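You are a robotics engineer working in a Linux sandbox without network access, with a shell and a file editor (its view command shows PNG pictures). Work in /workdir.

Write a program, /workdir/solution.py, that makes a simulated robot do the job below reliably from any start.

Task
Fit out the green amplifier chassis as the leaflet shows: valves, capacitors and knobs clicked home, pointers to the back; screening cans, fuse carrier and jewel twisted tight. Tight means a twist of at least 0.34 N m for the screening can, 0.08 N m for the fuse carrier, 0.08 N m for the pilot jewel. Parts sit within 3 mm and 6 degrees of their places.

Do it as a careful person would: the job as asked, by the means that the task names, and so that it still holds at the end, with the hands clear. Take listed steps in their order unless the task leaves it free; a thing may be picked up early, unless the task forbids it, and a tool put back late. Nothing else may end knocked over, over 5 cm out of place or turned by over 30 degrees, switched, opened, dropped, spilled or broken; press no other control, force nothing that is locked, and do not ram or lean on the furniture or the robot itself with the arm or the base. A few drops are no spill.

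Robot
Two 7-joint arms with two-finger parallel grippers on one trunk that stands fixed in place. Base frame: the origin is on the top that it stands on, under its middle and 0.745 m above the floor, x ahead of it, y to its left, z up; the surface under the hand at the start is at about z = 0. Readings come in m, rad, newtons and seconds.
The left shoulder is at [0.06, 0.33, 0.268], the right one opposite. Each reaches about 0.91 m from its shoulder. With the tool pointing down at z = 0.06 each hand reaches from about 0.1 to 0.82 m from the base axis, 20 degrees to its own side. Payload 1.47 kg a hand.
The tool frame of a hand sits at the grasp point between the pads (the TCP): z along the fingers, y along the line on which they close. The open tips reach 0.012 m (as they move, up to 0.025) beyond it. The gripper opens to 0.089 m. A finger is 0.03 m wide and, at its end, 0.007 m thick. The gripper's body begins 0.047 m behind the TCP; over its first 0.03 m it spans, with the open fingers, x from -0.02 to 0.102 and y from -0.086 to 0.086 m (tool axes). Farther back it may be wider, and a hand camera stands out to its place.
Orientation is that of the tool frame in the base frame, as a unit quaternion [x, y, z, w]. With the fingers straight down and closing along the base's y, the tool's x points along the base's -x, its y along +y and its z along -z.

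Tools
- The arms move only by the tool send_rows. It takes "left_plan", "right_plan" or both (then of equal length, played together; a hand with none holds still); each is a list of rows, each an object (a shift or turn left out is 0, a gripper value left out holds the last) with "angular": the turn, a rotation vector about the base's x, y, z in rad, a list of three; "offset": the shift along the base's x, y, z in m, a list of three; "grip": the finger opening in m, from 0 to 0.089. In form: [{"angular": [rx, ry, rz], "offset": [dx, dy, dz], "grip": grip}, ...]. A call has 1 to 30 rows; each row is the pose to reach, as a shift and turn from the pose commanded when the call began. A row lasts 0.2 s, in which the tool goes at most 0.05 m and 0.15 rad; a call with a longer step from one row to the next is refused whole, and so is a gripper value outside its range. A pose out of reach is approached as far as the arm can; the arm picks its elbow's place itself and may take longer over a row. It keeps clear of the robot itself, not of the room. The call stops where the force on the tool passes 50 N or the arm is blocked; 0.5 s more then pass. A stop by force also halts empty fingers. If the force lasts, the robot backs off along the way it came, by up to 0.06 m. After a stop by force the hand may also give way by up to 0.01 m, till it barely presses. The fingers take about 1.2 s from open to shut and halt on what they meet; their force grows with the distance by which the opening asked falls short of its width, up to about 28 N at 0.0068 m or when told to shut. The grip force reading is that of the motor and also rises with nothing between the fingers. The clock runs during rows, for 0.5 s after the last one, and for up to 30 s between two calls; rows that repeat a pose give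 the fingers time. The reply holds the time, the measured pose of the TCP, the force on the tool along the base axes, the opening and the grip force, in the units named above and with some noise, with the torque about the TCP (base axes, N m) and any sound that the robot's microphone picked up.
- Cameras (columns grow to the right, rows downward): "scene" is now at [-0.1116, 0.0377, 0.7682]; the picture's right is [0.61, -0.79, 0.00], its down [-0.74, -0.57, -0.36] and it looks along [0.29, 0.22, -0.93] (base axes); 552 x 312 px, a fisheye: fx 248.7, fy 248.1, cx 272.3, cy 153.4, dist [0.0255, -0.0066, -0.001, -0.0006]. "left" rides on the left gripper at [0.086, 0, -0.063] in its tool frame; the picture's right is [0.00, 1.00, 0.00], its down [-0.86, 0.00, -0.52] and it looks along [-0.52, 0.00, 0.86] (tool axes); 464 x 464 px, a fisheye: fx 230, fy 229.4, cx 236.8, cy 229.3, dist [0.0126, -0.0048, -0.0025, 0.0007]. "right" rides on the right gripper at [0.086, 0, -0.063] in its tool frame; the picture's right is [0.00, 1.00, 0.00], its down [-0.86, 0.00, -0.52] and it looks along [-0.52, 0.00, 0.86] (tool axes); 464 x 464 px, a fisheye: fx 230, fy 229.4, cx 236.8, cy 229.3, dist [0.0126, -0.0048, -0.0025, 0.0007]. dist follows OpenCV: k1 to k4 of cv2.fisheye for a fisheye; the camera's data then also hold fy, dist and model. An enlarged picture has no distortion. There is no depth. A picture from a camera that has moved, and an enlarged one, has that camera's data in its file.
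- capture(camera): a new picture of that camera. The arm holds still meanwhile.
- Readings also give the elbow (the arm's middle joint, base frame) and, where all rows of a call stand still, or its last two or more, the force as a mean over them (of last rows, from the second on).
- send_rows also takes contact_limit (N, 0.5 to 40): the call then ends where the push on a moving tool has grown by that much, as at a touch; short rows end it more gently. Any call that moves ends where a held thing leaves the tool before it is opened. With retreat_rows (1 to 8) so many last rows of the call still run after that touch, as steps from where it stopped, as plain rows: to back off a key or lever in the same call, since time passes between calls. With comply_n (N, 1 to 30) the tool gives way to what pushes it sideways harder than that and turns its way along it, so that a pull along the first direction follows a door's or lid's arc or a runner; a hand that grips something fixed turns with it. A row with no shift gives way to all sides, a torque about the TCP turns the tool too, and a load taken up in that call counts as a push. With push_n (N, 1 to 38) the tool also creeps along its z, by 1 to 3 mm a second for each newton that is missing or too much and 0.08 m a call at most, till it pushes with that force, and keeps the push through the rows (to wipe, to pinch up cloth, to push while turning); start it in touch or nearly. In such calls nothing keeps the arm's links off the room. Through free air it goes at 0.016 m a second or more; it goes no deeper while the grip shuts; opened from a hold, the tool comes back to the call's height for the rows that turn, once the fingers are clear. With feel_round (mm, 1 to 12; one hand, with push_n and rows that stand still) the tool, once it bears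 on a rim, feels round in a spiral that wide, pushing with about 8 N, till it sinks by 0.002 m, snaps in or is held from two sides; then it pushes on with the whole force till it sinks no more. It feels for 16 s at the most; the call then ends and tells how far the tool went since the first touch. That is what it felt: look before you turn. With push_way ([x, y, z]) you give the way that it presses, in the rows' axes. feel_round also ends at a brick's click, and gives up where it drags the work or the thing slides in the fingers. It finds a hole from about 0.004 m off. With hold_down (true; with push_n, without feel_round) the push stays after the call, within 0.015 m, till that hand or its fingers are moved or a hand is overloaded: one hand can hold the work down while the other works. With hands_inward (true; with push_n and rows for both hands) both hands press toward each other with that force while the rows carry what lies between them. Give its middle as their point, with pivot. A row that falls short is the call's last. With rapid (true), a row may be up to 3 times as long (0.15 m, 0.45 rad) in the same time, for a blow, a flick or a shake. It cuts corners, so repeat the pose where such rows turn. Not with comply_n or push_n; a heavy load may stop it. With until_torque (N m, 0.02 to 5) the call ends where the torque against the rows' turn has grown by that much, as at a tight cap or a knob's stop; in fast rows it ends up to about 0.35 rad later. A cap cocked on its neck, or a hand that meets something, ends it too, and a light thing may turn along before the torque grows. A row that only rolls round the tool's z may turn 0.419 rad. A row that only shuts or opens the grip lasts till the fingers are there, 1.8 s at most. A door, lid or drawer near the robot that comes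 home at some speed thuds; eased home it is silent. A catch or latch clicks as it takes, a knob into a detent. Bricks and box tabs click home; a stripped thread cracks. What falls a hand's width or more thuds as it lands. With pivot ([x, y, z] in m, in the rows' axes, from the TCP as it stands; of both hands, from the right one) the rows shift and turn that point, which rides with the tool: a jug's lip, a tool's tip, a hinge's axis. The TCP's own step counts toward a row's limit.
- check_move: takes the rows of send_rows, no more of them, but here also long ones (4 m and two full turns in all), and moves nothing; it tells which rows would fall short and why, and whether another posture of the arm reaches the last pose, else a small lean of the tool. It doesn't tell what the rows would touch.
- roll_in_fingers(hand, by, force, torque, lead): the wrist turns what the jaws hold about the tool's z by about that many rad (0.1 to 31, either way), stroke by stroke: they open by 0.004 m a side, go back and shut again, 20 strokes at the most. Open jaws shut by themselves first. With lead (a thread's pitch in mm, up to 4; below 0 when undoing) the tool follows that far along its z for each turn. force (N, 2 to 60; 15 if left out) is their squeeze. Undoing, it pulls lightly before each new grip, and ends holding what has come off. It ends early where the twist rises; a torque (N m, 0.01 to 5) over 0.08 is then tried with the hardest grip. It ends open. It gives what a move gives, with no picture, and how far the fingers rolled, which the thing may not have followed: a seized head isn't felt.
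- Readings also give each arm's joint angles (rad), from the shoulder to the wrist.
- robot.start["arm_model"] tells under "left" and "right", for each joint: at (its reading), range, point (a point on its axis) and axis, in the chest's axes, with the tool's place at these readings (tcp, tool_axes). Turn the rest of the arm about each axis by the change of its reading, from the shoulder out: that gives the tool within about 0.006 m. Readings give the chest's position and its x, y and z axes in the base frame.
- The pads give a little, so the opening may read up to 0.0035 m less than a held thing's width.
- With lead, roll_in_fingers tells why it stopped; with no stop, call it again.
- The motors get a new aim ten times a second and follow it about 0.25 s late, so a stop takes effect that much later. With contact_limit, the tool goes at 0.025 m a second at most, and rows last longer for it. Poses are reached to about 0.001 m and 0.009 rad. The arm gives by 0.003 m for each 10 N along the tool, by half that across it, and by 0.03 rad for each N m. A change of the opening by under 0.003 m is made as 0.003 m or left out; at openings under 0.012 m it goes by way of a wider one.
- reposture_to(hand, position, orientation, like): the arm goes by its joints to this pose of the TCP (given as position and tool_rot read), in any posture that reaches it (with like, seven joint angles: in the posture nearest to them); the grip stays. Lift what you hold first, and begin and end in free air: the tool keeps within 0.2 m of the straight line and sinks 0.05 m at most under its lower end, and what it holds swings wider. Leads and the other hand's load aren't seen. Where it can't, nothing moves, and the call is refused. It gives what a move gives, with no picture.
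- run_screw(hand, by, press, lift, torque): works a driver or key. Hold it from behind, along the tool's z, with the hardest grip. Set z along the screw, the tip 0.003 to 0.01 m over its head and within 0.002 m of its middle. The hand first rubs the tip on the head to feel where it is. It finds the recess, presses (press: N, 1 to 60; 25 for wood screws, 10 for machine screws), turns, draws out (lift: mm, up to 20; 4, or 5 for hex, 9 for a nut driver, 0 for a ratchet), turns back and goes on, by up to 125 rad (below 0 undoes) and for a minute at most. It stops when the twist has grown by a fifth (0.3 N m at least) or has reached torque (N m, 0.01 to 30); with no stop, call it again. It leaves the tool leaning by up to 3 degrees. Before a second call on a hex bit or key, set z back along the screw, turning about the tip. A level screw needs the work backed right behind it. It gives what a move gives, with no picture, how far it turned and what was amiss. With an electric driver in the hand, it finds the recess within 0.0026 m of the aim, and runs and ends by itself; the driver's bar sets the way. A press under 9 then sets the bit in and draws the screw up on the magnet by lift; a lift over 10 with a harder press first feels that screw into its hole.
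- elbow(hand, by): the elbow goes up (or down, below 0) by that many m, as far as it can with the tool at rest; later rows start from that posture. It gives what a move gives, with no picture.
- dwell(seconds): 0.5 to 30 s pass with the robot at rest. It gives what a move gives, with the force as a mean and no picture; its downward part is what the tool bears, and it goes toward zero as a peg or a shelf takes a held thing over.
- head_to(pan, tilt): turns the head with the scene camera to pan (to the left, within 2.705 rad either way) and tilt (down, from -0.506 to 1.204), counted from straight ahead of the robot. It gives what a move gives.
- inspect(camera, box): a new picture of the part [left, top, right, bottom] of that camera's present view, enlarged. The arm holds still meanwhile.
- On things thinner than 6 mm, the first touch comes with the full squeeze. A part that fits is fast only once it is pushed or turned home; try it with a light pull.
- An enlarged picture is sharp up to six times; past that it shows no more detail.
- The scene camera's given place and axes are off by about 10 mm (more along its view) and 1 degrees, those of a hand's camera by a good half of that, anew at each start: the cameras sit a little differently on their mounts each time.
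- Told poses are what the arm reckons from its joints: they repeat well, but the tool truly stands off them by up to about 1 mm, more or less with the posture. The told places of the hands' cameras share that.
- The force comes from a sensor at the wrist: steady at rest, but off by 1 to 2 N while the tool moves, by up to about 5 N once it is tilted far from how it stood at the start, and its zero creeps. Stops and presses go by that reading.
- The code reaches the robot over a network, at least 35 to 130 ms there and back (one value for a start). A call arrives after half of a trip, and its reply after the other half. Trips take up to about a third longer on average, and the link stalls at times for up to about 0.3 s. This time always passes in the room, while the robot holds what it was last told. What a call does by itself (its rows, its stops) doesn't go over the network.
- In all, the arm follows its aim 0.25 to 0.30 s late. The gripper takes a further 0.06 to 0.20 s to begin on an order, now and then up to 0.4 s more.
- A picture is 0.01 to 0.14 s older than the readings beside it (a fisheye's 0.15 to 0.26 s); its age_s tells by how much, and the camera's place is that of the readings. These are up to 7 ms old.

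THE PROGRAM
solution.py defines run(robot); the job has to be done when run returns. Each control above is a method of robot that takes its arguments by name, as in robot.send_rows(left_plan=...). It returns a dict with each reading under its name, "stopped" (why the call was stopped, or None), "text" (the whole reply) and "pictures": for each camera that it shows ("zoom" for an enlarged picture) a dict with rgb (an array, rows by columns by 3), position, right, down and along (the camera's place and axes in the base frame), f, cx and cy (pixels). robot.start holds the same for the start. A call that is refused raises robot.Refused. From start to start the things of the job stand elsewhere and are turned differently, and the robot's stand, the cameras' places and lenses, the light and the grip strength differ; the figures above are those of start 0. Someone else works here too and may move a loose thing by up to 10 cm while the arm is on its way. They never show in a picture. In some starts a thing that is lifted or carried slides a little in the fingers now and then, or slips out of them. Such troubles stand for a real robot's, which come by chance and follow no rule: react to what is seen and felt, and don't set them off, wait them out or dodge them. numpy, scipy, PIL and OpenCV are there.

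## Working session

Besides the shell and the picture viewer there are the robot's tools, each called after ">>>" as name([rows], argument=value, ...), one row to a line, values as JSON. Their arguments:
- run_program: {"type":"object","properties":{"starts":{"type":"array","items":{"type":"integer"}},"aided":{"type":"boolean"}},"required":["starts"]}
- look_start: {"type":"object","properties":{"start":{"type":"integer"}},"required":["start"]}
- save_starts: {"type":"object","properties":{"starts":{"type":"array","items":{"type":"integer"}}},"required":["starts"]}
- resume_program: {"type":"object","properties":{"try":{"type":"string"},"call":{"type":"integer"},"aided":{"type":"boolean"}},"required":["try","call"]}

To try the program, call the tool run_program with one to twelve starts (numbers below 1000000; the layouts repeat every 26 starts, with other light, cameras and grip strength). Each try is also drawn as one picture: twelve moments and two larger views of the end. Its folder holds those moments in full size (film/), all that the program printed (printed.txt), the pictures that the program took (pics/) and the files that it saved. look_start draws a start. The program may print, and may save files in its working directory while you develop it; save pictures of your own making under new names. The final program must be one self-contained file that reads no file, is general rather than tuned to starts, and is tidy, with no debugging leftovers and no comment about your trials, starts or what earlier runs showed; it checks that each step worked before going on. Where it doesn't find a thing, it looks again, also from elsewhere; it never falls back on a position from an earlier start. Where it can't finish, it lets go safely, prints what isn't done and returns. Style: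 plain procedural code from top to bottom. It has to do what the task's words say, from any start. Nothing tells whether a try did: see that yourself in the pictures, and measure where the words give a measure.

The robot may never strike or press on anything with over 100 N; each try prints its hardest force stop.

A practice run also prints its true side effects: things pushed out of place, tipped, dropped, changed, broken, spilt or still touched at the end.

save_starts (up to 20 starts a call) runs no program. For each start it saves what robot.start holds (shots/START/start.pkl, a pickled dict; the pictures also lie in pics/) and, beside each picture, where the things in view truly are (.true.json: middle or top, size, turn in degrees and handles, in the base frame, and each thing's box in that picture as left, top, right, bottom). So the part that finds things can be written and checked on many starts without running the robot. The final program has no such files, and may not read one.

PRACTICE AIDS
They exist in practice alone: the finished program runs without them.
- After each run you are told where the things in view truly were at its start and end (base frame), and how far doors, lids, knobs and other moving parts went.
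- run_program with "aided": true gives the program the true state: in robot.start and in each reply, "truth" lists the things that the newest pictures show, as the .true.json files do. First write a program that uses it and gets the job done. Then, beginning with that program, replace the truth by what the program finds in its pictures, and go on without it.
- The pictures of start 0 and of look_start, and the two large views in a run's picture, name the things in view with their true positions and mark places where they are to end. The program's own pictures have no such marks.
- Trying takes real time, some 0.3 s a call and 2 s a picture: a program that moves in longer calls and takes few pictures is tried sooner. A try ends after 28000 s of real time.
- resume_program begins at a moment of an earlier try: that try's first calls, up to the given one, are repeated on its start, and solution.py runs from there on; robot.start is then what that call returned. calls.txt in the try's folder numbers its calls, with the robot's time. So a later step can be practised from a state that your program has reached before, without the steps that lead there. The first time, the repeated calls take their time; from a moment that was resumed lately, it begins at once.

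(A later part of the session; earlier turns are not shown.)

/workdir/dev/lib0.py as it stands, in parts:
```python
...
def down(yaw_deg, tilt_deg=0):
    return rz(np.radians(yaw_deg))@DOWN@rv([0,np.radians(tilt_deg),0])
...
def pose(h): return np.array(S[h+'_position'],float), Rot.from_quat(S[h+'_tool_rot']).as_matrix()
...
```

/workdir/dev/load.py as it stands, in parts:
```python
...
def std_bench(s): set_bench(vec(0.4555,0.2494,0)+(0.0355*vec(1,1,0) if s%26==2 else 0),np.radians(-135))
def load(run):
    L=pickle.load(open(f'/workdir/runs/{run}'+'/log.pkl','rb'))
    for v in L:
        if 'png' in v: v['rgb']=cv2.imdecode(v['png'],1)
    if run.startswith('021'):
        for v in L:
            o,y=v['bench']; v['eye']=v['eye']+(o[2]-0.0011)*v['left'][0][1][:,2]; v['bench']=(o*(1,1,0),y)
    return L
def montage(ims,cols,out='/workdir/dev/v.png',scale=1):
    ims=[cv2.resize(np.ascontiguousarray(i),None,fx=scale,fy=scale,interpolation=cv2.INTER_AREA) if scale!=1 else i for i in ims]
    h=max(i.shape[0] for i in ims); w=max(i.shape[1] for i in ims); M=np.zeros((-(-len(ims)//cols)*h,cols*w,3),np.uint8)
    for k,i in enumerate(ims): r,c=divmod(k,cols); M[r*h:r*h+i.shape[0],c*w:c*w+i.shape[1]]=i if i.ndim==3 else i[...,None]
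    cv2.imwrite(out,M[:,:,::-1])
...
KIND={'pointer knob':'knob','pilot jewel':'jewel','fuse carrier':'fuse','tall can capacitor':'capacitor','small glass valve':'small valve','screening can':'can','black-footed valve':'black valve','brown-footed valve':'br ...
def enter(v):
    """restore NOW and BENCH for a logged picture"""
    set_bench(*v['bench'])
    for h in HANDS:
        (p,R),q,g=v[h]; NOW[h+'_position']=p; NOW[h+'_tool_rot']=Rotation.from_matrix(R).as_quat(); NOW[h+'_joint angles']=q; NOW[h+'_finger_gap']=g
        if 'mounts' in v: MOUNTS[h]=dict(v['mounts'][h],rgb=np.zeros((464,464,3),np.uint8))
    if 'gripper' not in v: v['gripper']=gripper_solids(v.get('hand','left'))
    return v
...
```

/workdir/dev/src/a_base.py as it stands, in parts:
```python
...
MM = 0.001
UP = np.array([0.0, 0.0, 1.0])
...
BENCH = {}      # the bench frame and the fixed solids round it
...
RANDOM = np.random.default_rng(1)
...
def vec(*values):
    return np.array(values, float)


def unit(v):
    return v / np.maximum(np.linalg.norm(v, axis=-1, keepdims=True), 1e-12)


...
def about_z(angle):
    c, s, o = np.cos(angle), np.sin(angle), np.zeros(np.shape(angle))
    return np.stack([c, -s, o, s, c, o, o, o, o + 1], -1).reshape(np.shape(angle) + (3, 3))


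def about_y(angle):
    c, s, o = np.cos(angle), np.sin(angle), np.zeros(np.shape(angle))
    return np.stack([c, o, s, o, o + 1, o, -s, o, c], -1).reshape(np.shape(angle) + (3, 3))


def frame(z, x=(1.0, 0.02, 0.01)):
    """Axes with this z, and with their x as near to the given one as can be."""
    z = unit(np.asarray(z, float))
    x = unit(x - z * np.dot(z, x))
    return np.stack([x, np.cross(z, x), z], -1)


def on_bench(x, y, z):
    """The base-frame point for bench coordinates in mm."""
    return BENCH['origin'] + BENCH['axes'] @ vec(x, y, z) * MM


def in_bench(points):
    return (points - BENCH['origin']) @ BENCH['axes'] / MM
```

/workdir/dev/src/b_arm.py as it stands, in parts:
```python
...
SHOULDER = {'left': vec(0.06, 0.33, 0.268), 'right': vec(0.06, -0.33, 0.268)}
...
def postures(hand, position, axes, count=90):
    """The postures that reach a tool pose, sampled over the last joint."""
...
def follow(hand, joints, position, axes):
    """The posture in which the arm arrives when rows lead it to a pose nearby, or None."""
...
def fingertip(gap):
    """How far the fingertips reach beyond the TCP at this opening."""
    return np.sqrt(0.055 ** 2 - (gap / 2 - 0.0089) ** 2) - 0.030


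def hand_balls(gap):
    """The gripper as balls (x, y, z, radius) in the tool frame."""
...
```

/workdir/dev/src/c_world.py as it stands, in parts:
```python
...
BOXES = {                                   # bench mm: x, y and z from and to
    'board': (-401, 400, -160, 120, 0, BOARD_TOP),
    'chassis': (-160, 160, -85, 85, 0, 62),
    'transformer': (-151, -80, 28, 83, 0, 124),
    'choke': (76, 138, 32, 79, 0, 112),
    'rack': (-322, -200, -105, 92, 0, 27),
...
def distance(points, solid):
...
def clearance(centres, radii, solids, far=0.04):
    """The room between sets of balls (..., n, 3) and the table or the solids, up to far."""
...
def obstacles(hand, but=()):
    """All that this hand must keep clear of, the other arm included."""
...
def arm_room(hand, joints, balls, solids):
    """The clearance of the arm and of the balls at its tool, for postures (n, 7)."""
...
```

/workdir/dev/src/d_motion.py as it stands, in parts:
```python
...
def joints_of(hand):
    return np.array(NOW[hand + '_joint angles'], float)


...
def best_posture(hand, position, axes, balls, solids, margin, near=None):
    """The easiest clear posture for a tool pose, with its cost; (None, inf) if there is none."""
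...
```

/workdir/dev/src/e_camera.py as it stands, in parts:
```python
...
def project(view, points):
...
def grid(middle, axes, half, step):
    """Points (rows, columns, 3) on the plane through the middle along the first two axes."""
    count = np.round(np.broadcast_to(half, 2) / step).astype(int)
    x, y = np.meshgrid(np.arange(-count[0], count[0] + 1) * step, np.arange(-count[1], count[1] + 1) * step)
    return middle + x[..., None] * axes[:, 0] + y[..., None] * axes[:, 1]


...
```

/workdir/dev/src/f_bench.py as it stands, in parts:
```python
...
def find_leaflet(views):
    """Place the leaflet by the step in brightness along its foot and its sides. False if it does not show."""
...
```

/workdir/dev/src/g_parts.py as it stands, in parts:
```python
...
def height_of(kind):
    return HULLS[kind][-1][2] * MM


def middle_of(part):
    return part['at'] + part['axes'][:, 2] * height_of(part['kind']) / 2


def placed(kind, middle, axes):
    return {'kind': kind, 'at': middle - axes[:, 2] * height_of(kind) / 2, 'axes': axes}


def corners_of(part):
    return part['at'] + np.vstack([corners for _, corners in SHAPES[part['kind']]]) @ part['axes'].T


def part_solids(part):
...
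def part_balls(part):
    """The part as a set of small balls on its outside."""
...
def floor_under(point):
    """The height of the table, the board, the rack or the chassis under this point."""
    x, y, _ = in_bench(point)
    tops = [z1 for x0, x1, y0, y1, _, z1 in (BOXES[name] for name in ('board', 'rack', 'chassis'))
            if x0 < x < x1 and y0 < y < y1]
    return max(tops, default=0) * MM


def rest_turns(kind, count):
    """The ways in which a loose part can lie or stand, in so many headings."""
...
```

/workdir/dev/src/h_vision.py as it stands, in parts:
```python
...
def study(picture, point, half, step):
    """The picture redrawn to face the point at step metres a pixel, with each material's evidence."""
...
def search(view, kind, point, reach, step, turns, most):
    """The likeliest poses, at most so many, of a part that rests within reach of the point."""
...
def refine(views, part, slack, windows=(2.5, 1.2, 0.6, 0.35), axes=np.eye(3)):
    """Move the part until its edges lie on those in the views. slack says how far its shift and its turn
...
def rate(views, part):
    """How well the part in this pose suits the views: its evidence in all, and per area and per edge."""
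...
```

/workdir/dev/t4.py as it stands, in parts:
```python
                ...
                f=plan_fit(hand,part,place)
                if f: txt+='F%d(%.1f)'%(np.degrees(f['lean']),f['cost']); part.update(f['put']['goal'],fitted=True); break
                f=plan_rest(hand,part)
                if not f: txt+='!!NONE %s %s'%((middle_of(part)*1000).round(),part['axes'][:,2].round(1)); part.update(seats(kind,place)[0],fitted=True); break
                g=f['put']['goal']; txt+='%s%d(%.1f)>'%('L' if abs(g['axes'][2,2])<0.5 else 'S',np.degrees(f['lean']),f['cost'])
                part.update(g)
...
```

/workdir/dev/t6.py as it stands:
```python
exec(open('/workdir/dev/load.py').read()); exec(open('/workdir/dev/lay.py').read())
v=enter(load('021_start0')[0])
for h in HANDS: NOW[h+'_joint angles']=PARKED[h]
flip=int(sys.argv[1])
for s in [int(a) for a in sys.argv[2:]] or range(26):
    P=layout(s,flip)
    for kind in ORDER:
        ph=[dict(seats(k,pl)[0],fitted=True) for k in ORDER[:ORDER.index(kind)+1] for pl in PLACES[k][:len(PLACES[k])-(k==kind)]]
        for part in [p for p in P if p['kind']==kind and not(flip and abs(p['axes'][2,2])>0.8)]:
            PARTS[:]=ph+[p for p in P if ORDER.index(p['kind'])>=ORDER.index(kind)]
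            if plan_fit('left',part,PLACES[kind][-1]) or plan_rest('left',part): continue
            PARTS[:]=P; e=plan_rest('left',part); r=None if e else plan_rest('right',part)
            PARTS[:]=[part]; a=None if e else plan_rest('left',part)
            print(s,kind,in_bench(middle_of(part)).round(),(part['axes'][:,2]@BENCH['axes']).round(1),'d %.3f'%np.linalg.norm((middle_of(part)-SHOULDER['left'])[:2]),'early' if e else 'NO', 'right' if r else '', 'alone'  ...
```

```bash
cd /workdir; cat > dev/src/i_plan.py <<'E'
# ---------------------------------------------------------------- planning

ZONES = {                                   # mm: the stretch of a part's axis that the pads may hold
    'knob': (7, 21), 'jewel': (0, 14), 'fuse': (18, 31), 'capacitor': (2, 69), 'small valve': (10, 48),
    'can': (0, 69), 'black valve': (42, 78), 'brown valve': (42, 78),
}
SEATED = {                                  # bench mm: the height of a fitted part's underside
    'knob': 65, 'jewel': 65, 'fuse': 64, 'capacitor': 63, 'small valve': 70, 'can': 64, 'black valve': 64,
    'brown valve': 64,
}
FOOTED = ('black valve', 'brown valve')
LET_GO = 0.009                              # how much wider than a part the fingers open to release it


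def wary_balls(gap):
    """The gripper with a margin: a slight one at the fingers and a wider one behind them."""
    balls = hand_balls(gap)
    balls[:, 3] += np.where(balls[:, 2] > -0.025, 0.0012, 0.005)
    return balls


def room_for(positions, axes, balls, solids):
    """The clearance of balls in the tool frame, for tool poses."""
    return clearance(positions[..., None, :] + balls[:, :3] @ np.swapaxes(axes, -1, -2), balls[:, 3], solids, 0.015)


def in_tool(part, position, axes):
    return {'kind': part['kind'], 'at': (part['at'] - position) @ axes, 'axes': axes.T @ part['axes']}


def in_base(held, position, axes):
    return {'kind': held['kind'], 'at': position + axes @ held['at'], 'axes': axes @ held['axes']}


def tool_for(held, part):
    """The tool pose that puts the held part into this pose."""
    axes = part['axes'] @ held['axes'].T
    return part['at'] - axes @ held['at'], axes


def holds_of(part, rough):
    """The stretches by which the pads can hold the part. Each has a frame, its ends along that frame's z,
    whether the part is wider below it, the spins about z at which the fingers may close, and a cost."""
    kind, at, axes = part['kind'], part['at'], part['axes']
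    if abs(axes[2, 2]) > 0.8:
        spins = np.arange(0, 24, 6 if kind == 'knob' else 1) * np.pi / 12
    else:
        rolls = np.arange(-4, 5) * 0.15 if rough > 1 else np.arange(-2, 3) * 0.2
        spins = np.arctan2(axes[2, 1], axes[2, 0]) + np.r_[rolls, rolls + np.pi]
    holds = [(at, axes, *ZONES[kind], kind in ('knob', *FOOTED) and axes[2, 2] > -0.8, spins, 0)]
    if rough and kind in FOOTED:
        holds.append((at, axes, 14, 40, False, spins, 0.2))
    elif rough > 1 and abs(axes[2, 2]) < 0.5 and kind != 'small valve':
        holds.append((middle_of(part), frame(axes[:, 2], UP)[:, [1, 2, 0]], -3, 3, False, (0, np.pi), 0))
    return holds


def pad_places(low, high, ledge, lean, least):
    """Where the fingertips may lie, across and along a stretch, for a tool that is this far off a straight
    grip from its top; and what each place costs."""
    along, beyond = (a.reshape(-1, 1) for a in np.meshgrid(np.arange(low - 12, high + 12, 2),
                                                           (-9, -7, -5, -3, -1.5, 0, 1.5, 3, 6, 9)))
    line, sin, cos = np.arange(-20, 110), np.sin(lean), np.cos(lean)
    across = beyond * np.sign(round(sin, 3))
    depth = np.minimum(15 - np.abs(across * cos - (line - along) * sin),
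                       19 - np.abs(across * sin + (line - along) * cos - 19))
    grasp = (depth / 3).clip(0, 1) * ((line >= low) & (line <= high))
    length = grasp.sum(1) + 1e-6
    cost = 8 / length + 0.008 * np.abs(grasp @ line / length - (low + 2 * high) / 3) + 0.01 * np.abs(beyond[:, 0] - 6 * abs(sin))
    good = (length >= least) & ~(ledge & ((depth > 0) & (line < low)).any(1))
    return across[good, 0] * MM, along[good, 0] * MM, cost[good]


def grips_of(part, leans, solids, rough, skew=0):
    """The ways to take a part that leave the gripper room, one for each direction of the tool, with the
    places that the tool may take. With a skew the closing fingers turn the part by that angle."""
    aligned, grips = placed(part['kind'], middle_of(part), about_z(skew) @ part['axes']), []
    for at, own, low, high, ledge, spins, more in holds_of(aligned, rough):
        corners = (corners_of(aligned) - at) @ own
        corners = corners[(corners[:, 2] >= low * MM) | (not ledge)]
        for lean in leans:
            across, along, costs = pad_places(low, high, ledge, lean, 2.5 if rough > 1 else 6)
            for spin in spins:
                spun, reach = own @ about_z(spin), corners @ about_z(spin)[:, 1]
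                axes, width = spun @ about_y(np.pi - lean), np.ptp(reach)
                if axes[2, 2] < -0.4 and len(costs):
                    tips = np.c_[across, np.full(len(along), reach.min() + width / 2), along]
                    grips.append({'part': aligned, 'axes': axes, 'width': width, 'skew': abs(skew), 'costs': costs,
                                  'positions': at + tips @ spun.T - fingertip(width) * axes[:, 2],
                                  'cost': more + 2 * max(0, axes[2, 2] + 0.72) + 1.2 * abs(axes[2, 1]) + 2 * abs(skew)})
    return grips


def clear_places(grip, part, solids):
    """The places of a grip at which the fingers have room, open and shut: cost, position and opening."""
    shut, options = room_for(grip['positions'], grip['axes'], wary_balls(grip['width']), solids), {}
    free = np.flatnonzero(shut > 0)
    for wider, more in ((0.006, 0.6), (0.016, 0)) if len(free) else ():
        gap = min(0.089, grip['width'] + wider + 0.04 * grip['skew'])
        room = room_for(grip['positions'][free], grip['axes'], wary_balls(gap), solids + part_solids(part))
        for k, least in zip(free, np.minimum(shut[free], room)):
            if least > 0:
                options[k] = (grip['costs'][k] + more - 80 * min(least, 0.003), grip['positions'][k], gap)
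    return sorted(options.values(), key=lambda option: option[0])


def way_in(hand, position, axes, balls, solids, backs, carried=np.zeros((0, 4))):
    """The posture from which the tool can slide to a pose, the step back to there, and the cost; or None."""
    joints, cost = best_posture(hand, position, axes, balls[:3], solids, 0.008, joints_of(hand))
    for back in backs if joints is not None else ():
        start = follow(hand, joints, position + back, axes)
        if (start is not None and arm_room(hand, start[None], np.vstack([balls, carried]), solids)[0] > 0.006
                and room_for(position + np.linspace(0, 1, 12)[:, None] * back, axes, balls, solids).min() > 0):
            return {'position': position, 'axes': axes, 'joints': start, 'back': back, 'cost': 0.3 * cost}
    return None


def way_to_put(hand, held, width, goals, solids):
    """The best way to bring the held part down into one of the goal poses, or None."""
    if not goals:
        return None
    positions, axes = (np.array(values) for values in zip(*[tool_for(held, goal) for goal in goals]))
    balls = np.vstack([wary_balls(width), wary_balls(min(0.089, width + LET_GO))])
    room = room_for(positions, axes, balls, solids)
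    costs, ways = vec(*[goal['cost'] for goal in goals]) - 80 * room.clip(None, 0.01), []
    for k in [k for k in np.argsort(costs) if room[k] > 0][:60]:
        if len(ways) >= 4 and costs[k] > min(way['cost'] for way in ways):
            break
        way = way_in(hand, positions[k], axes[k], balls, solids, np.outer((0.03, 0.05, 0.08, 0.11), UP), part_balls(held))
        if way:
            ways.append(dict(way, goal=goals[k], cost=way['cost'] + costs[k]))
    return min(ways, key=lambda way: way['cost'], default=None)


def seats(held, place):
    """The poses that the held part may have in its place. A knob must be held by the flats of its bar."""
    kind, yaws = held['kind'], np.arange(24) * np.pi / 12
    if kind == 'knob':
        yaws = [BENCH['yaw'] + np.pi / 2] if abs(held['axes'][1, 1]) > 0.99 else []
    return [{'kind': kind, 'at': on_bench(*place[:2], SEATED[kind]), 'axes': about_z(yaw), 'cost': 0} for yaw in yaws]


def free_spots(hand, part):
    """A few roomy, level spots within easy reach, where the part can be put down."""
    spots = grid(on_bench(0, -70, 0), BENCH['axes'], (0.46, 0.2), 0.02).reshape(-1, 3)
    spots[:, 2] = [floor_under(spot) for spot in spots]
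    x, y, _ = in_bench(spots).T
    x0, x1, y0, y1 = BOXES['board'][:4]
    to_edge = np.abs(np.max([x0 - x, x - x1, y0 - y, y - y1], 0)) * MM
    room = np.min([distance(spots + 0.012 * UP, solid) for solid in obstacles(hand, [part, 'board'])], 0)
    cost = (4 * np.abs(np.linalg.norm((spots - SHOULDER[hand])[:, :2], axis=1) - 0.42) - 15 * room.clip(None, 0.11)
            + 0.7 * np.linalg.norm(spots - part['at'], axis=1) + 0.2 * RANDOM.random(len(spots)))
    cost[(room < 0.05) | (to_edge < (0.03 if height_of(part['kind']) < 0.04 else 0.05))] = np.inf
    found = []
    while len(found) < 4 and np.isfinite(cost.min()):
        found.append((spots[cost.argmin()], cost.min()))
        cost[np.linalg.norm(spots - found[-1][0], axis=1) < 0.07] = np.inf
    return [(spot, cost - found[0][1]) for spot, cost in found]


def rests(hand, held, width, spots):
    """Poses in which the held part may be let go so that it is easier to fit: standing, if it can stand,
    or lying with its top towards the arm."""
    kind, goals, balls = held['kind'], [], np.vstack([wary_balls(width), wary_balls(min(0.089, width + LET_GO))])
    lean = np.arctan2(-held['axes'][0, 2], -held['axes'][2, 2])
    if abs(held['axes'][1, 2]) > 0.7:
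        pitches = {0: 2, 0.4: 2, -0.4: 2}
    else:
        pitches = {np.sign(lean) * np.pi / 2 - lean: 2}
        if kind in ('knob', 'jewel', 'capacitor', 'can'):
            pitches[-lean] = 0
        if kind == 'knob':
            pitches.update({np.sign(lean) * tilt - lean: 1.2 * tilt for tilt in (0.15, 0.3, 0.45)})
    for pitch, cost in pitches.items():
        tool = about_y(np.pi + pitch)
        level = in_base(held, np.zeros(3), tool)
        lowest = corners_of(level)[:, 2].min()
        drop = max(0, lowest - (balls[:, :3] @ tool[2] - balls[:, 3]).min() + 0.0002)
        if tool[2, 2] > -0.45 or drop > (0.003 if kind == 'knob' or cost else 0):
            continue
        for yaw in np.arange(16) * np.pi / 8:
            axes = about_z(yaw) @ level['axes']
            for spot, more in spots:
                facing = axes[:, 2] @ unit((SHOULDER[hand] - spot) * (1, 1, 0)) if axes[2, 2] < 0.7 else 1
                if facing > -0.2:
                    goals.append(dict(placed(kind, spot + (middle_of(level)[2] - lowest + drop) * UP, axes),
                                      cost=cost + more + 150 * drop + 0.5 * (1 - facing) + 2 * max(0, tool[2, 2] + 0.72)))
    return goals


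def plan(hand, part, grips, goals_for):
    """The best of the grips from which the part can be brought into one of its goal poses, or None."""
    solids, puts, plans = obstacles(hand, [part]), {}, []
    for grip in sorted(grips, key=lambda grip: grip['cost'] + grip['costs'].min()):
        axes, middling = grip['axes'], grip['positions'][grip['costs'].argmin()]
        if len(plans) >= 8:
            break
        if not len(postures(hand, middling + 0.02 * unit(SHOULDER[hand] - middling), axes)):
            continue
        along, misses = -0.07 * axes[:, 2], 0
        backs = [0.07 * unit(UP + unit(along)), along, 0.07 * UP, along * (1, 1, 0.4), 0.045 * UP, along * (0.7, 0.7, 0.3)]
        for cost, position, gap in clear_places(grip, part, solids):
            held = in_tool(grip['part'], position, axes)
            key = (*np.round(middle_of(held) / 0.003), *np.round(held['axes'][:, 2] * 20), round(grip['width'] / MM))
            if key in puts and puts[key] is None:
                continue
            pick = way_in(hand, position, axes, wary_balls(gap), solids + part_solids(part), backs)
            if pick:
                puts[key] = way_to_put(hand, held, grip['width'], goals_for(held, grip['width']), solids)
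                if puts[key]:
                    plans.append(dict(pick, held=held, width=grip['width'], gap=gap, put=puts[key],
                                      cost=grip['cost'] + cost + pick['cost'] + puts[key]['cost']))
                    break
            misses += not pick
            if misses >= 4:
                break
    return min(plans, key=lambda found: found['cost'], default=None)


def plan_fit(hand, part, place):
    """A grip from which the part can go straight into its place, the straighter the better."""
    grips = grips_of(part, [0] if part['kind'] == 'knob' else np.radians(np.arange(-60, 61, 7.5)), None, 0)
    for grip in grips:
        grip['cost'] += 0.8 * np.arccos(min(1, -grip['axes'][:, 2] @ part['axes'][:, 2]))
    return plan(hand, part, grips, lambda held, width: seats(held, place))


def plan_rest(hand, part):
    """A grip from which the part can be put down better; awkward grips are tried last."""
    spots, near, all_round = free_spots(hand, part), np.arange(-67.5, 68, 7.5), np.arange(-172.5, 181, 7.5)
    for leans, rough, skews in ((near, 1, [0]), (all_round, 1, [0]), (all_round, 2, [0]), (all_round[1::2], 2, (0.3, -0.3, 0.55, -0.55))):
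        grips = [grip for skew in skews for grip in grips_of(part, np.radians(leans), None, rough, skew)]
        found = plan(hand, part, grips, lambda held, width: rests(hand, held, width, spots))
        if found:
            return dict(found, tier=(len(leans), rough, len(skews)))
    return None
E
sed -i "s/dict(seats(k,pl)\[0\],fitted=True)/dict(kind=k,at=on_bench(*pl[:2],SEATED[k]),axes=about_z(BENCH['yaw']+np.pi\/2),fitted=True)/" dev/t6.py
sed -i "s/part.update(seats(kind,place)\[0\],fitted=True)/part.update(at=on_bench(*place[:2],SEATED[kind]),axes=about_z(BENCH['yaw']+np.pi\/2),fitted=True)/; s/np.degrees(f\['lean'\])/np.degrees(np.arccos(-f['held']['axes'][2,2]))/g" dev/t4.py
export OMP_NUM_THREADS=1 OPENBLAS_NUM_THREADS=1; time (timeout 560 python3 dev/t6.py 0 > /tmp/a0.txt &  timeout 560 python3 dev/t6.py 1 > /tmp/a1.txt; wait); cat /tmp/a0.txt; echo; cat /tmp/a1.txt
```

```text
21 fuse [ 206. -204.   16.] [ 0.  0. -1.] d 0.134 NO  

15 knob [419.  -2.   9.] [-0.9  0.3 -0.3] d 0.388 NO  alone
real	2m30.568s
user	4m9.850s
sys	0m4.686s
```

```bash
cd /workdir; sed -i "s/drop > (0.003 if kind == 'knob' or cost else 0)/drop > (0.007 if kind == 'knob' or cost else 0)/" dev/src/i_plan.py
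sed -i "s/txt+='%s%d(%.1f)>'%(/txt+='%s%s%d(%.1f)>'%({(48,2,1):'*',(24,2,4):'**'}.get(f['tier'],''),/" dev/t4.py
export OMP_NUM_THREADS=1 OPENBLAS_NUM_THREADS=1; time (timeout 570 python3 dev/t4.py 0 > /tmp/a0.txt &  timeout 570 python3 dev/t4.py 1 > /tmp/a1.txt; wait); for f in /tmp/a0.txt /tmp/a1.txt; do python3 - $f <<'E'
import sys,re
for l in open(sys.argv[1]):
    w=l.split(); print(w[0],w[1],' '.join(x for x in w[2:] if '*' in x or '!' in x or x.startswith('kno') or x.count('>')>1 or any(float(c)>2.5 for c in re.findall(r'F\d+\((.*?)\)',x))))
E
done
```

```text
0 9s kno:S67(3.3)>F0(0.3) kno:S14(0.2)>F0(0.2) kno:S15(0.3)>F0(0.4) kno:S67(1.5)>F0(0.2) cap:F59(2.9) can:*L104(2.9)>F44(1.0)
1 7s kno:S52(2.2)>S14(0.3)>S15(0.3)>S15(0.3)> kno:S14(0.3)>F0(0.3)
2 8s kno:S52(2.8)>F0(0.3) fus:*L90(4.2)>F45(1.4) bro:*L90(3.8)>F52(0.3)
3 5s 
4 8s can:*L90(2.7)>F52(0.9)
5 9s kno:S22(0.5)>F0(0.2) kno:*L90(4.6)>S45(1.1)>F0(0.2)
6 6s kno:S15(0.4)>F0(0.4) kno:*S59(3.4)>F0(0.1)
7 9s kno:S15(0.3)>F0(0.2) can:**L90(2.2)>F59(0.9)
8 4s kno:S15(0.2)>F0(0.2) cap:F59(3.4)
9 15s kno:S52(2.3)>S14(0.3)>S15(0.3)>S15(0.3)> kno:S15(0.3)>S15(0.3)>S15(0.3)>S15(0.3)> kno:S15(0.3)>S15(0.3)>S15(0.3)>S15(0.3)> kno:S15(0.3)>S15(0.3)>S15(0.3)>S15(0.3)>
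10 7s kno:*L67(5.6)>S67(1.0)>F0(0.3) fus:*L90(5.3)>F52(1.3)
11 5s 
12 5s kno:S14(0.2)>F0(0.3)
13 4s kno:S52(2.1)>F0(0.4)
14 7s kno:S52(1.9)>F0(0.3) can:F59(2.6) bro:**L59(3.9)>F59(0.3)
15 5s kno:S52(2.2)>F0(0.3) kno:L105(2.7)>S67(1.1)>F0(0.2)
16 8s kno:S67(1.8)>F0(0.2) fus:F59(2.6) can:**L89(3.2)>F45(0.9)
17 4s cap:F59(2.9)
18 6s 
19 5s cap:F59(3.4)
20 8s fus:*L90(3.3)>F52(1.5) cap:F59(3.1) can:**L104(4.1)>F44(0.9)
21 8s 
22 6s kno:S22(0.7)>F0(0.3)
23 5s 
24 6s cap:*L90(2.5)>F59(0.5) cap:*L90(3.3)>F52(0.7)
25 5s kno:S52(2.2)>F0(0.4)
0 9s kno:S67(2.6)>F0(0.3) kno:S14(0.2)>F0(0.2) kno:S15(0.3)>F0(0.4) kno:L105(2.8)>S67(1.0)>F0(0.2) can:*L75(2.9)>F59(0.8)
1 8s kno:L112(2.9)>L90(2.4)>S67(1.9)>S14(0.3)> kno:S14(0.3)>F0(0.3) fus:F59(2.6)
2 7s kno:L112(4.1)>S59(1.2)>F0(0.3) cap:L127(2.8)>F59(3.0) bro:*L75(3.0)>F52(0.2)
3 5s 
4 9s can:*L90(2.7)>F52(0.9)
5 6s kno:S22(0.5)>F0(0.4) kno:S67(2.4)>F0(0.3) fus:F30(3.0)
6 6s kno:S15(0.4)>F0(0.4) kno:L105(2.9)>S67(0.9)>F0(0.1)
7 9s kno:S15(0.2)>F0(0.2) can:**L90(2.4)>F45(0.9)
8 5s kno:S15(0.2)>F0(0.2)
9 5s kno:S67(2.7)>F0(0.2)
10 6s kno:L90(2.5)>S67(1.1)>F0(0.2) can:F59(2.6)
11 5s 
12 5s kno:S14(0.1)>F0(0.1)
13 4s kno:S67(2.8)>F0(0.3) cap:L112(3.1)>F59(3.0)
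14 5s kno:L97(2.5)>S67(1.1)>F0(0.2) bro:*L112(5.9)>F45(0.3)
15 6s kno:L105(2.4)>S67(1.1)>F0(0.2) kno:!!NONE
16 10s kno:L112(2.9)>S67(0.9)>F0(0.1) can:**L90(3.0)>F59(0.9)
17 5s 
18 3s 
19 5s 
20 8s cap:L105(2.1)>F52(2.8) can:**L75(4.0)>F59(1.8)
21 6s 
22 5s kno:S22(0.7)>F0(0.3)
23 4s 
24 6s cap:*L90(2.5)>F59(0.8) cap:*L90(3.3)>F52(0.7)
25 7s kno:L97(2.6)>S67(1.4)>F0(0.4)
real	2m55.202s
user	5m28.540s
sys	0m4.415s
```

```bash
cd /workdir; python3 - <<'E'
p='dev/src/i_plan.py'; s=open(p).read()
s=s.replace("""*np.round(held['axes'][:, 2] * 20), round(grip['width'] / MM))""","""*np.round(held['axes'][:, telling] * 20).ravel())""")
s=s.replace("""    solids, puts, plans = obstacles(hand, [part]), {}, []
""","""    solids, puts, plans = obstacles(hand, [part]), {}, []
    telling = [0, 2] if part['kind'] == 'knob' else [2]
""")
s=s.replace("""    grips = grips_of(part, [0] if part['kind'] == 'knob' else np.radians(np.arange(-60, 61, 7.5)), None, 0)
""","""    most = 22.5 if part['kind'] == 'knob' else 60
    grips = grips_of(part, np.radians(np.arange(-most, most + 1, 7.5)), 0)
""").replace("def grips_of(part, leans, solids, rough, skew=0)","def grips_of(part, leans, rough, skew=0)").replace("np.radians(leans), None, rough","np.radians(leans), rough")
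open(p,'w').write(s)
E
cat > dev/t8.py <<'E'
exec(open('/workdir/dev/load.py').read())
SURVEY=[(-400,-130),(-420,140),(-150,-210),(-150,160),(100,160),(130,-190),(340,100),(350,-130)]
OUT={}
for s in [int(a) for a in sys.argv[1:]]:
    L=load('021_start%d'%s); T=L[0]['things']; W=[enter(v) for v in L if v['tag']=='wide']; find_leaflet([W[3],W[4]]); lf=BENCH['solids']['leaflet']
    tiles=[v for v in L if v['tag']=='tile']; pts=[(x+dx,y+dy) for x,y in SURVEY for dx in(-75,75) for dy in(-75,75)]; C=[]; t0=time.time()
    for k,(v,(x,y)) in enumerate(zip(tiles,pts)):
        enter(v); BENCH['solids']['leaflet']=lf; c=on_bench(x,y,15); view=study(v,c,0.125,0.0005)
        for kind in SHAPES:
            for p in search(view,kind,c,0.085,0.002,rest_turns(kind,24),4):
                if p['score']<60: continue
                q=rate([view],refine([view],p,(0.01,0.01,0.002,0.1,0.1,0.3))); q['s0']=p['score']; q['tile']=k; C.append(q)
    OUT[s]=C; print(s,len(C),time.time()-t0)
    pickle.dump(C,open('/tmp/sv%d.pkl'%s,'wb'))
E
export OMP_NUM_THREADS=1 OPENBLAS_NUM_THREADS=1; (python3 dev/t8.py 0 4 6 14 & python3 dev/t8.py 21 24 11 2; wait)
cat > dev/t9.py <<'E'
exec(open('/workdir/dev/load.py').read())
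for kind in SHAPES:
    tr=[]; fa=[]
    for s in (0,4,6,14,21,24,11,2):
        std_bench(s); T=pickle.load(open(f'/workdir/runs/021_start{s}/log.pkl','rb'))[0]['things']; C=[c for c in pickle.load(open('/tmp/sv%d.pkl'%s,'rb')) if c['kind']==kind]
        for t in T:
            if KIND[t['name']]!=kind: continue
            N=[c for c in C if np.linalg.norm(middle_of(c)-t['centre'])<0.012]; b=max(N,key=lambda c:c['score'],default=None)
            tr.append((b['score'],b['s0'],b['colour'],b['sharp'],s,*in_bench(vec(*t['centre']))[:2]) if b else (0,0,0,0,s,*in_bench(vec(*t['centre']))[:2]))
        for c in C:
            if min(np.linalg.norm(middle_of(c)-t['centre'])-max(t['size'])/2 for t in T)>0.015: fa.append((c['score'],c['s0'],c['colour'],c['sharp'],s,*in_bench(middle_of(c))[:2]))
    print(kind,'median',np.median(tr,0)[:4].round(1)); 
    for r in sorted(tr)[:4]: print('   true ',np.round(r,2))
    for r in sorted(fa)[::-1][:5]: print('   false',np.round(r,2))
E
python3 dev/t9.py
```

```text
0 459 33.21894717216492
4 432 34.58643841743469
6 450 37.22498440742493
14 467 38.22127604484558
21 399 32.62337875366211
24 445 34.51509714126587
11 453 38.02927255630493
2 436 38.231653690338135
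knob median [2739.7 1803.2    2.2    0.9]
   true  [  0.     0.     0.     0.     0.   397.32  57.2 ]
   true  [  0.     0.     0.     0.    21.   340.75 109.53]
   true  [   0.      0.      0.      0.     21.    343.58 -133.71]
   true  [295.4  778.09   0.     0.55  24.   324.49  81.95]
   false [2957.43 1954.02    2.33    0.88   11.   -370.11 -149.78]
   false [2938.36 1963.68    2.28    0.87    2.   -370.24 -148.23]
   false [2903.27 2005.48    2.3     0.86    4.   -368.6  -149.88]
   false [2899.47 1927.15    2.29    0.86    0.   -369.46 -149.2 ]
   false [2895.49 2011.37    2.31    0.86    6.   -369.45 -149.07]
jewel median [2834.5 1852.9    2.4    1. ]
   true  [2712.41 1521.34    1.87    0.99    6.    186.61   41.65]
   true  [2834.48 1852.9     2.43    1.      2.    388.84  -24.11]
   true  [3022.95 2045.5     2.52    0.99    0.    393.08   -0.78]
   false [2978.81 1748.38    2.11    1.     11.    305.68   25.51]
   false [2918.33 1840.69    2.4     0.99   11.    305.66   25.76]
   false [2884.03 2091.81    2.4     0.99   21.    315.04   58.17]
   false [2793.36 1724.71    2.      1.     14.    325.83    5.87]
   false [2749.31 1825.01    1.96    0.99   14.    325.75    5.91]
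fuse median [2596.9 1831.4    2.6    1. ]
   true  [2043.41 1450.46    1.3     0.99   11.    335.1  -111.09]
   true  [2219.77 1843.47    1.89    0.94    6.    169.63 -116.74]
   true  [2393.75 1819.4     2.7     0.94   24.    336.51 -273.72]
   true  [2517.3  1815.99    2.19    0.97    0.    269.34  -56.64]
   false [1235.92  406.65    0.31    0.77    4.     79.73 -101.44]
   false [801.16 539.06  -0.18   0.81   4.   418.54   6.91]
   false [709.31 188.2   -0.28   0.76  11.    -1.2  -92.95]
   false [ 645.96  359.92    0.69    0.56   24.   -302.34  162.6 ]
   false [574.35 721.79  -0.52   0.79   4.   419.4   12.35]
capacitor median [9597.6 8775.9    2.7    0.9]
   true  [8071.77 7396.57    2.12    0.93    2.   -376.25   53.67]
   true  [8388.19 8529.8     2.28    0.89   24.   -251.8   164.69]
   true  [8428.01 7697.88    2.52    0.93   21.   -517.67  -10.68]
   true  [8553.38 8062.29    2.49    0.79   14.   -299.88  113.77]
   false [-753.02  265.55   -0.67    0.69   11.   -470.6   -93.27]
   false [-902.46  139.38   -0.75    0.7     4.   -468.42  -94.38]
small valve median [0. 0. 0. 0.]
   true  [   0.      0.      0.      0.      0.   -223.52  -74.32]
   true  [   0.      0.      0.      0.      0.   -223.52   65.69]
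   true  [   0.      0.      0.      0.      0.   -223.52   -5.02]
   true  [   0.      0.      0.      0.      2.   -223.52   -4.31]
   false [3580.47 3865.57    1.81    0.67   24.   -104.93  -99.87]
   false [3406.3  3027.57    1.47    0.72   11.   -127.54 -101.89]
   false [3400.79 3772.1     1.66    0.67    6.   -118.07  -99.88]
   false [3340.99 3288.25    1.56    0.73    6.    -88.47  -99.26]
   false [3153.79 3513.86    1.49    0.65   24.   -127.86 -101.18]
can median [7272.1 6933.4    2.1    0.9]
   true  [4030.3  3622.38    1.01    0.78   21.    421.36   78.42]
   true  [4065.66 4712.73    1.65    0.56   11.    427.73   35.28]
   true  [5514.74 4367.      1.34    0.98    4.    175.29    4.88]
   true  [5632.78 4692.08    1.64    0.89   11.    230.45 -109.67]
   false [5057.   6706.43    2.8     0.52    2.    188.28  251.19]
   false [4193.18 4934.67    2.46    0.6     0.    201.19  248.88]
   false [3776.55 4833.94    2.23    0.58   24.   -277.2   316.12]
   false [3455.97 4395.29    1.61    0.69    2.    188.5   206.77]
   false [3378.29 4595.41    2.18    0.57    4.    218.84  258.53]
black valve median [10389.   8592.      2.5     0.9]
   true  [   0.      0.      0.      0.      2.   -291.4    -4.31]
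   true  [9444.21 8252.08    2.49    0.95   11.   -292.81 -183.21]
   true  [9719.   8296.69    2.36    0.93    4.   -301.3  -147.86]
   true  [9783.5  8034.32    2.48    0.92   24.    -77.15 -138.66]
   false [1290.68 1045.33    0.36    0.59    4.     34.71  -85.96]
   false [748.84 810.77   0.24   0.57   0.   199.67 245.71]
   false [324.94 416.53  -0.17   0.62   2.     8.36 -87.79]
   false [  35.08  279.77   -0.28    0.66    0.    470.53 -163.05]
   false [-312.41  332.07   -0.84    0.73   21.    474.22 -166.79]
brown valve median [8171.2 6132.9    2.2    0.9]
   true  [   0.      0.      0.      0.     21.   -291.4    65.69]
   true  [6983.   4270.01    1.58    0.95    6.   -350.09  131.45]
   true  [7658.09 5980.14    2.11    0.9     4.   -275.84  242.47]
   true  [8126.41 5402.05    1.59    0.95   11.   -396.05  129.33]
   false [-1962.03   398.23    -0.72     0.56    24.    -114.92   -93.71]
```

```bash
cd /workdir; cat > dev/t10.py <<'E'
exec(open('/workdir/dev/load.py').read())
ims=[]
for s,xy,kind in ((0,(397,57),'knob'),(21,(340,109),'knob'),(21,(343,-133),'knob'),(24,(324,82),'knob'),(21,(421,78),'can'),(11,(427,35),'can'),(2,(188,251),'can'),(24,(-277,316),'can')):
    L=load('021_start%d'%s); W=[enter(v) for v in L if v['tag']=='wide']; find_leaflet([W[3],W[4]]); lf=BENCH['solids']['leaflet']
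    c=on_bench(*xy,20); tiles=[enter(v) for v in L if v['tag']=='tile']; BENCH['solids']['leaflet']=lf
    v=min(tiles,key=lambda v:np.linalg.norm(project(v,c)-len(v['rgb'])/2)); w=study(v,c,0.1,0.0005)
    ims+=[w['rgb'],np.uint8((w['evidence'][SHAPES[kind][1][0]]+3)*42)]
montage(ims,4)
E
python3 dev/t10.py
```

```text
(no output)
```

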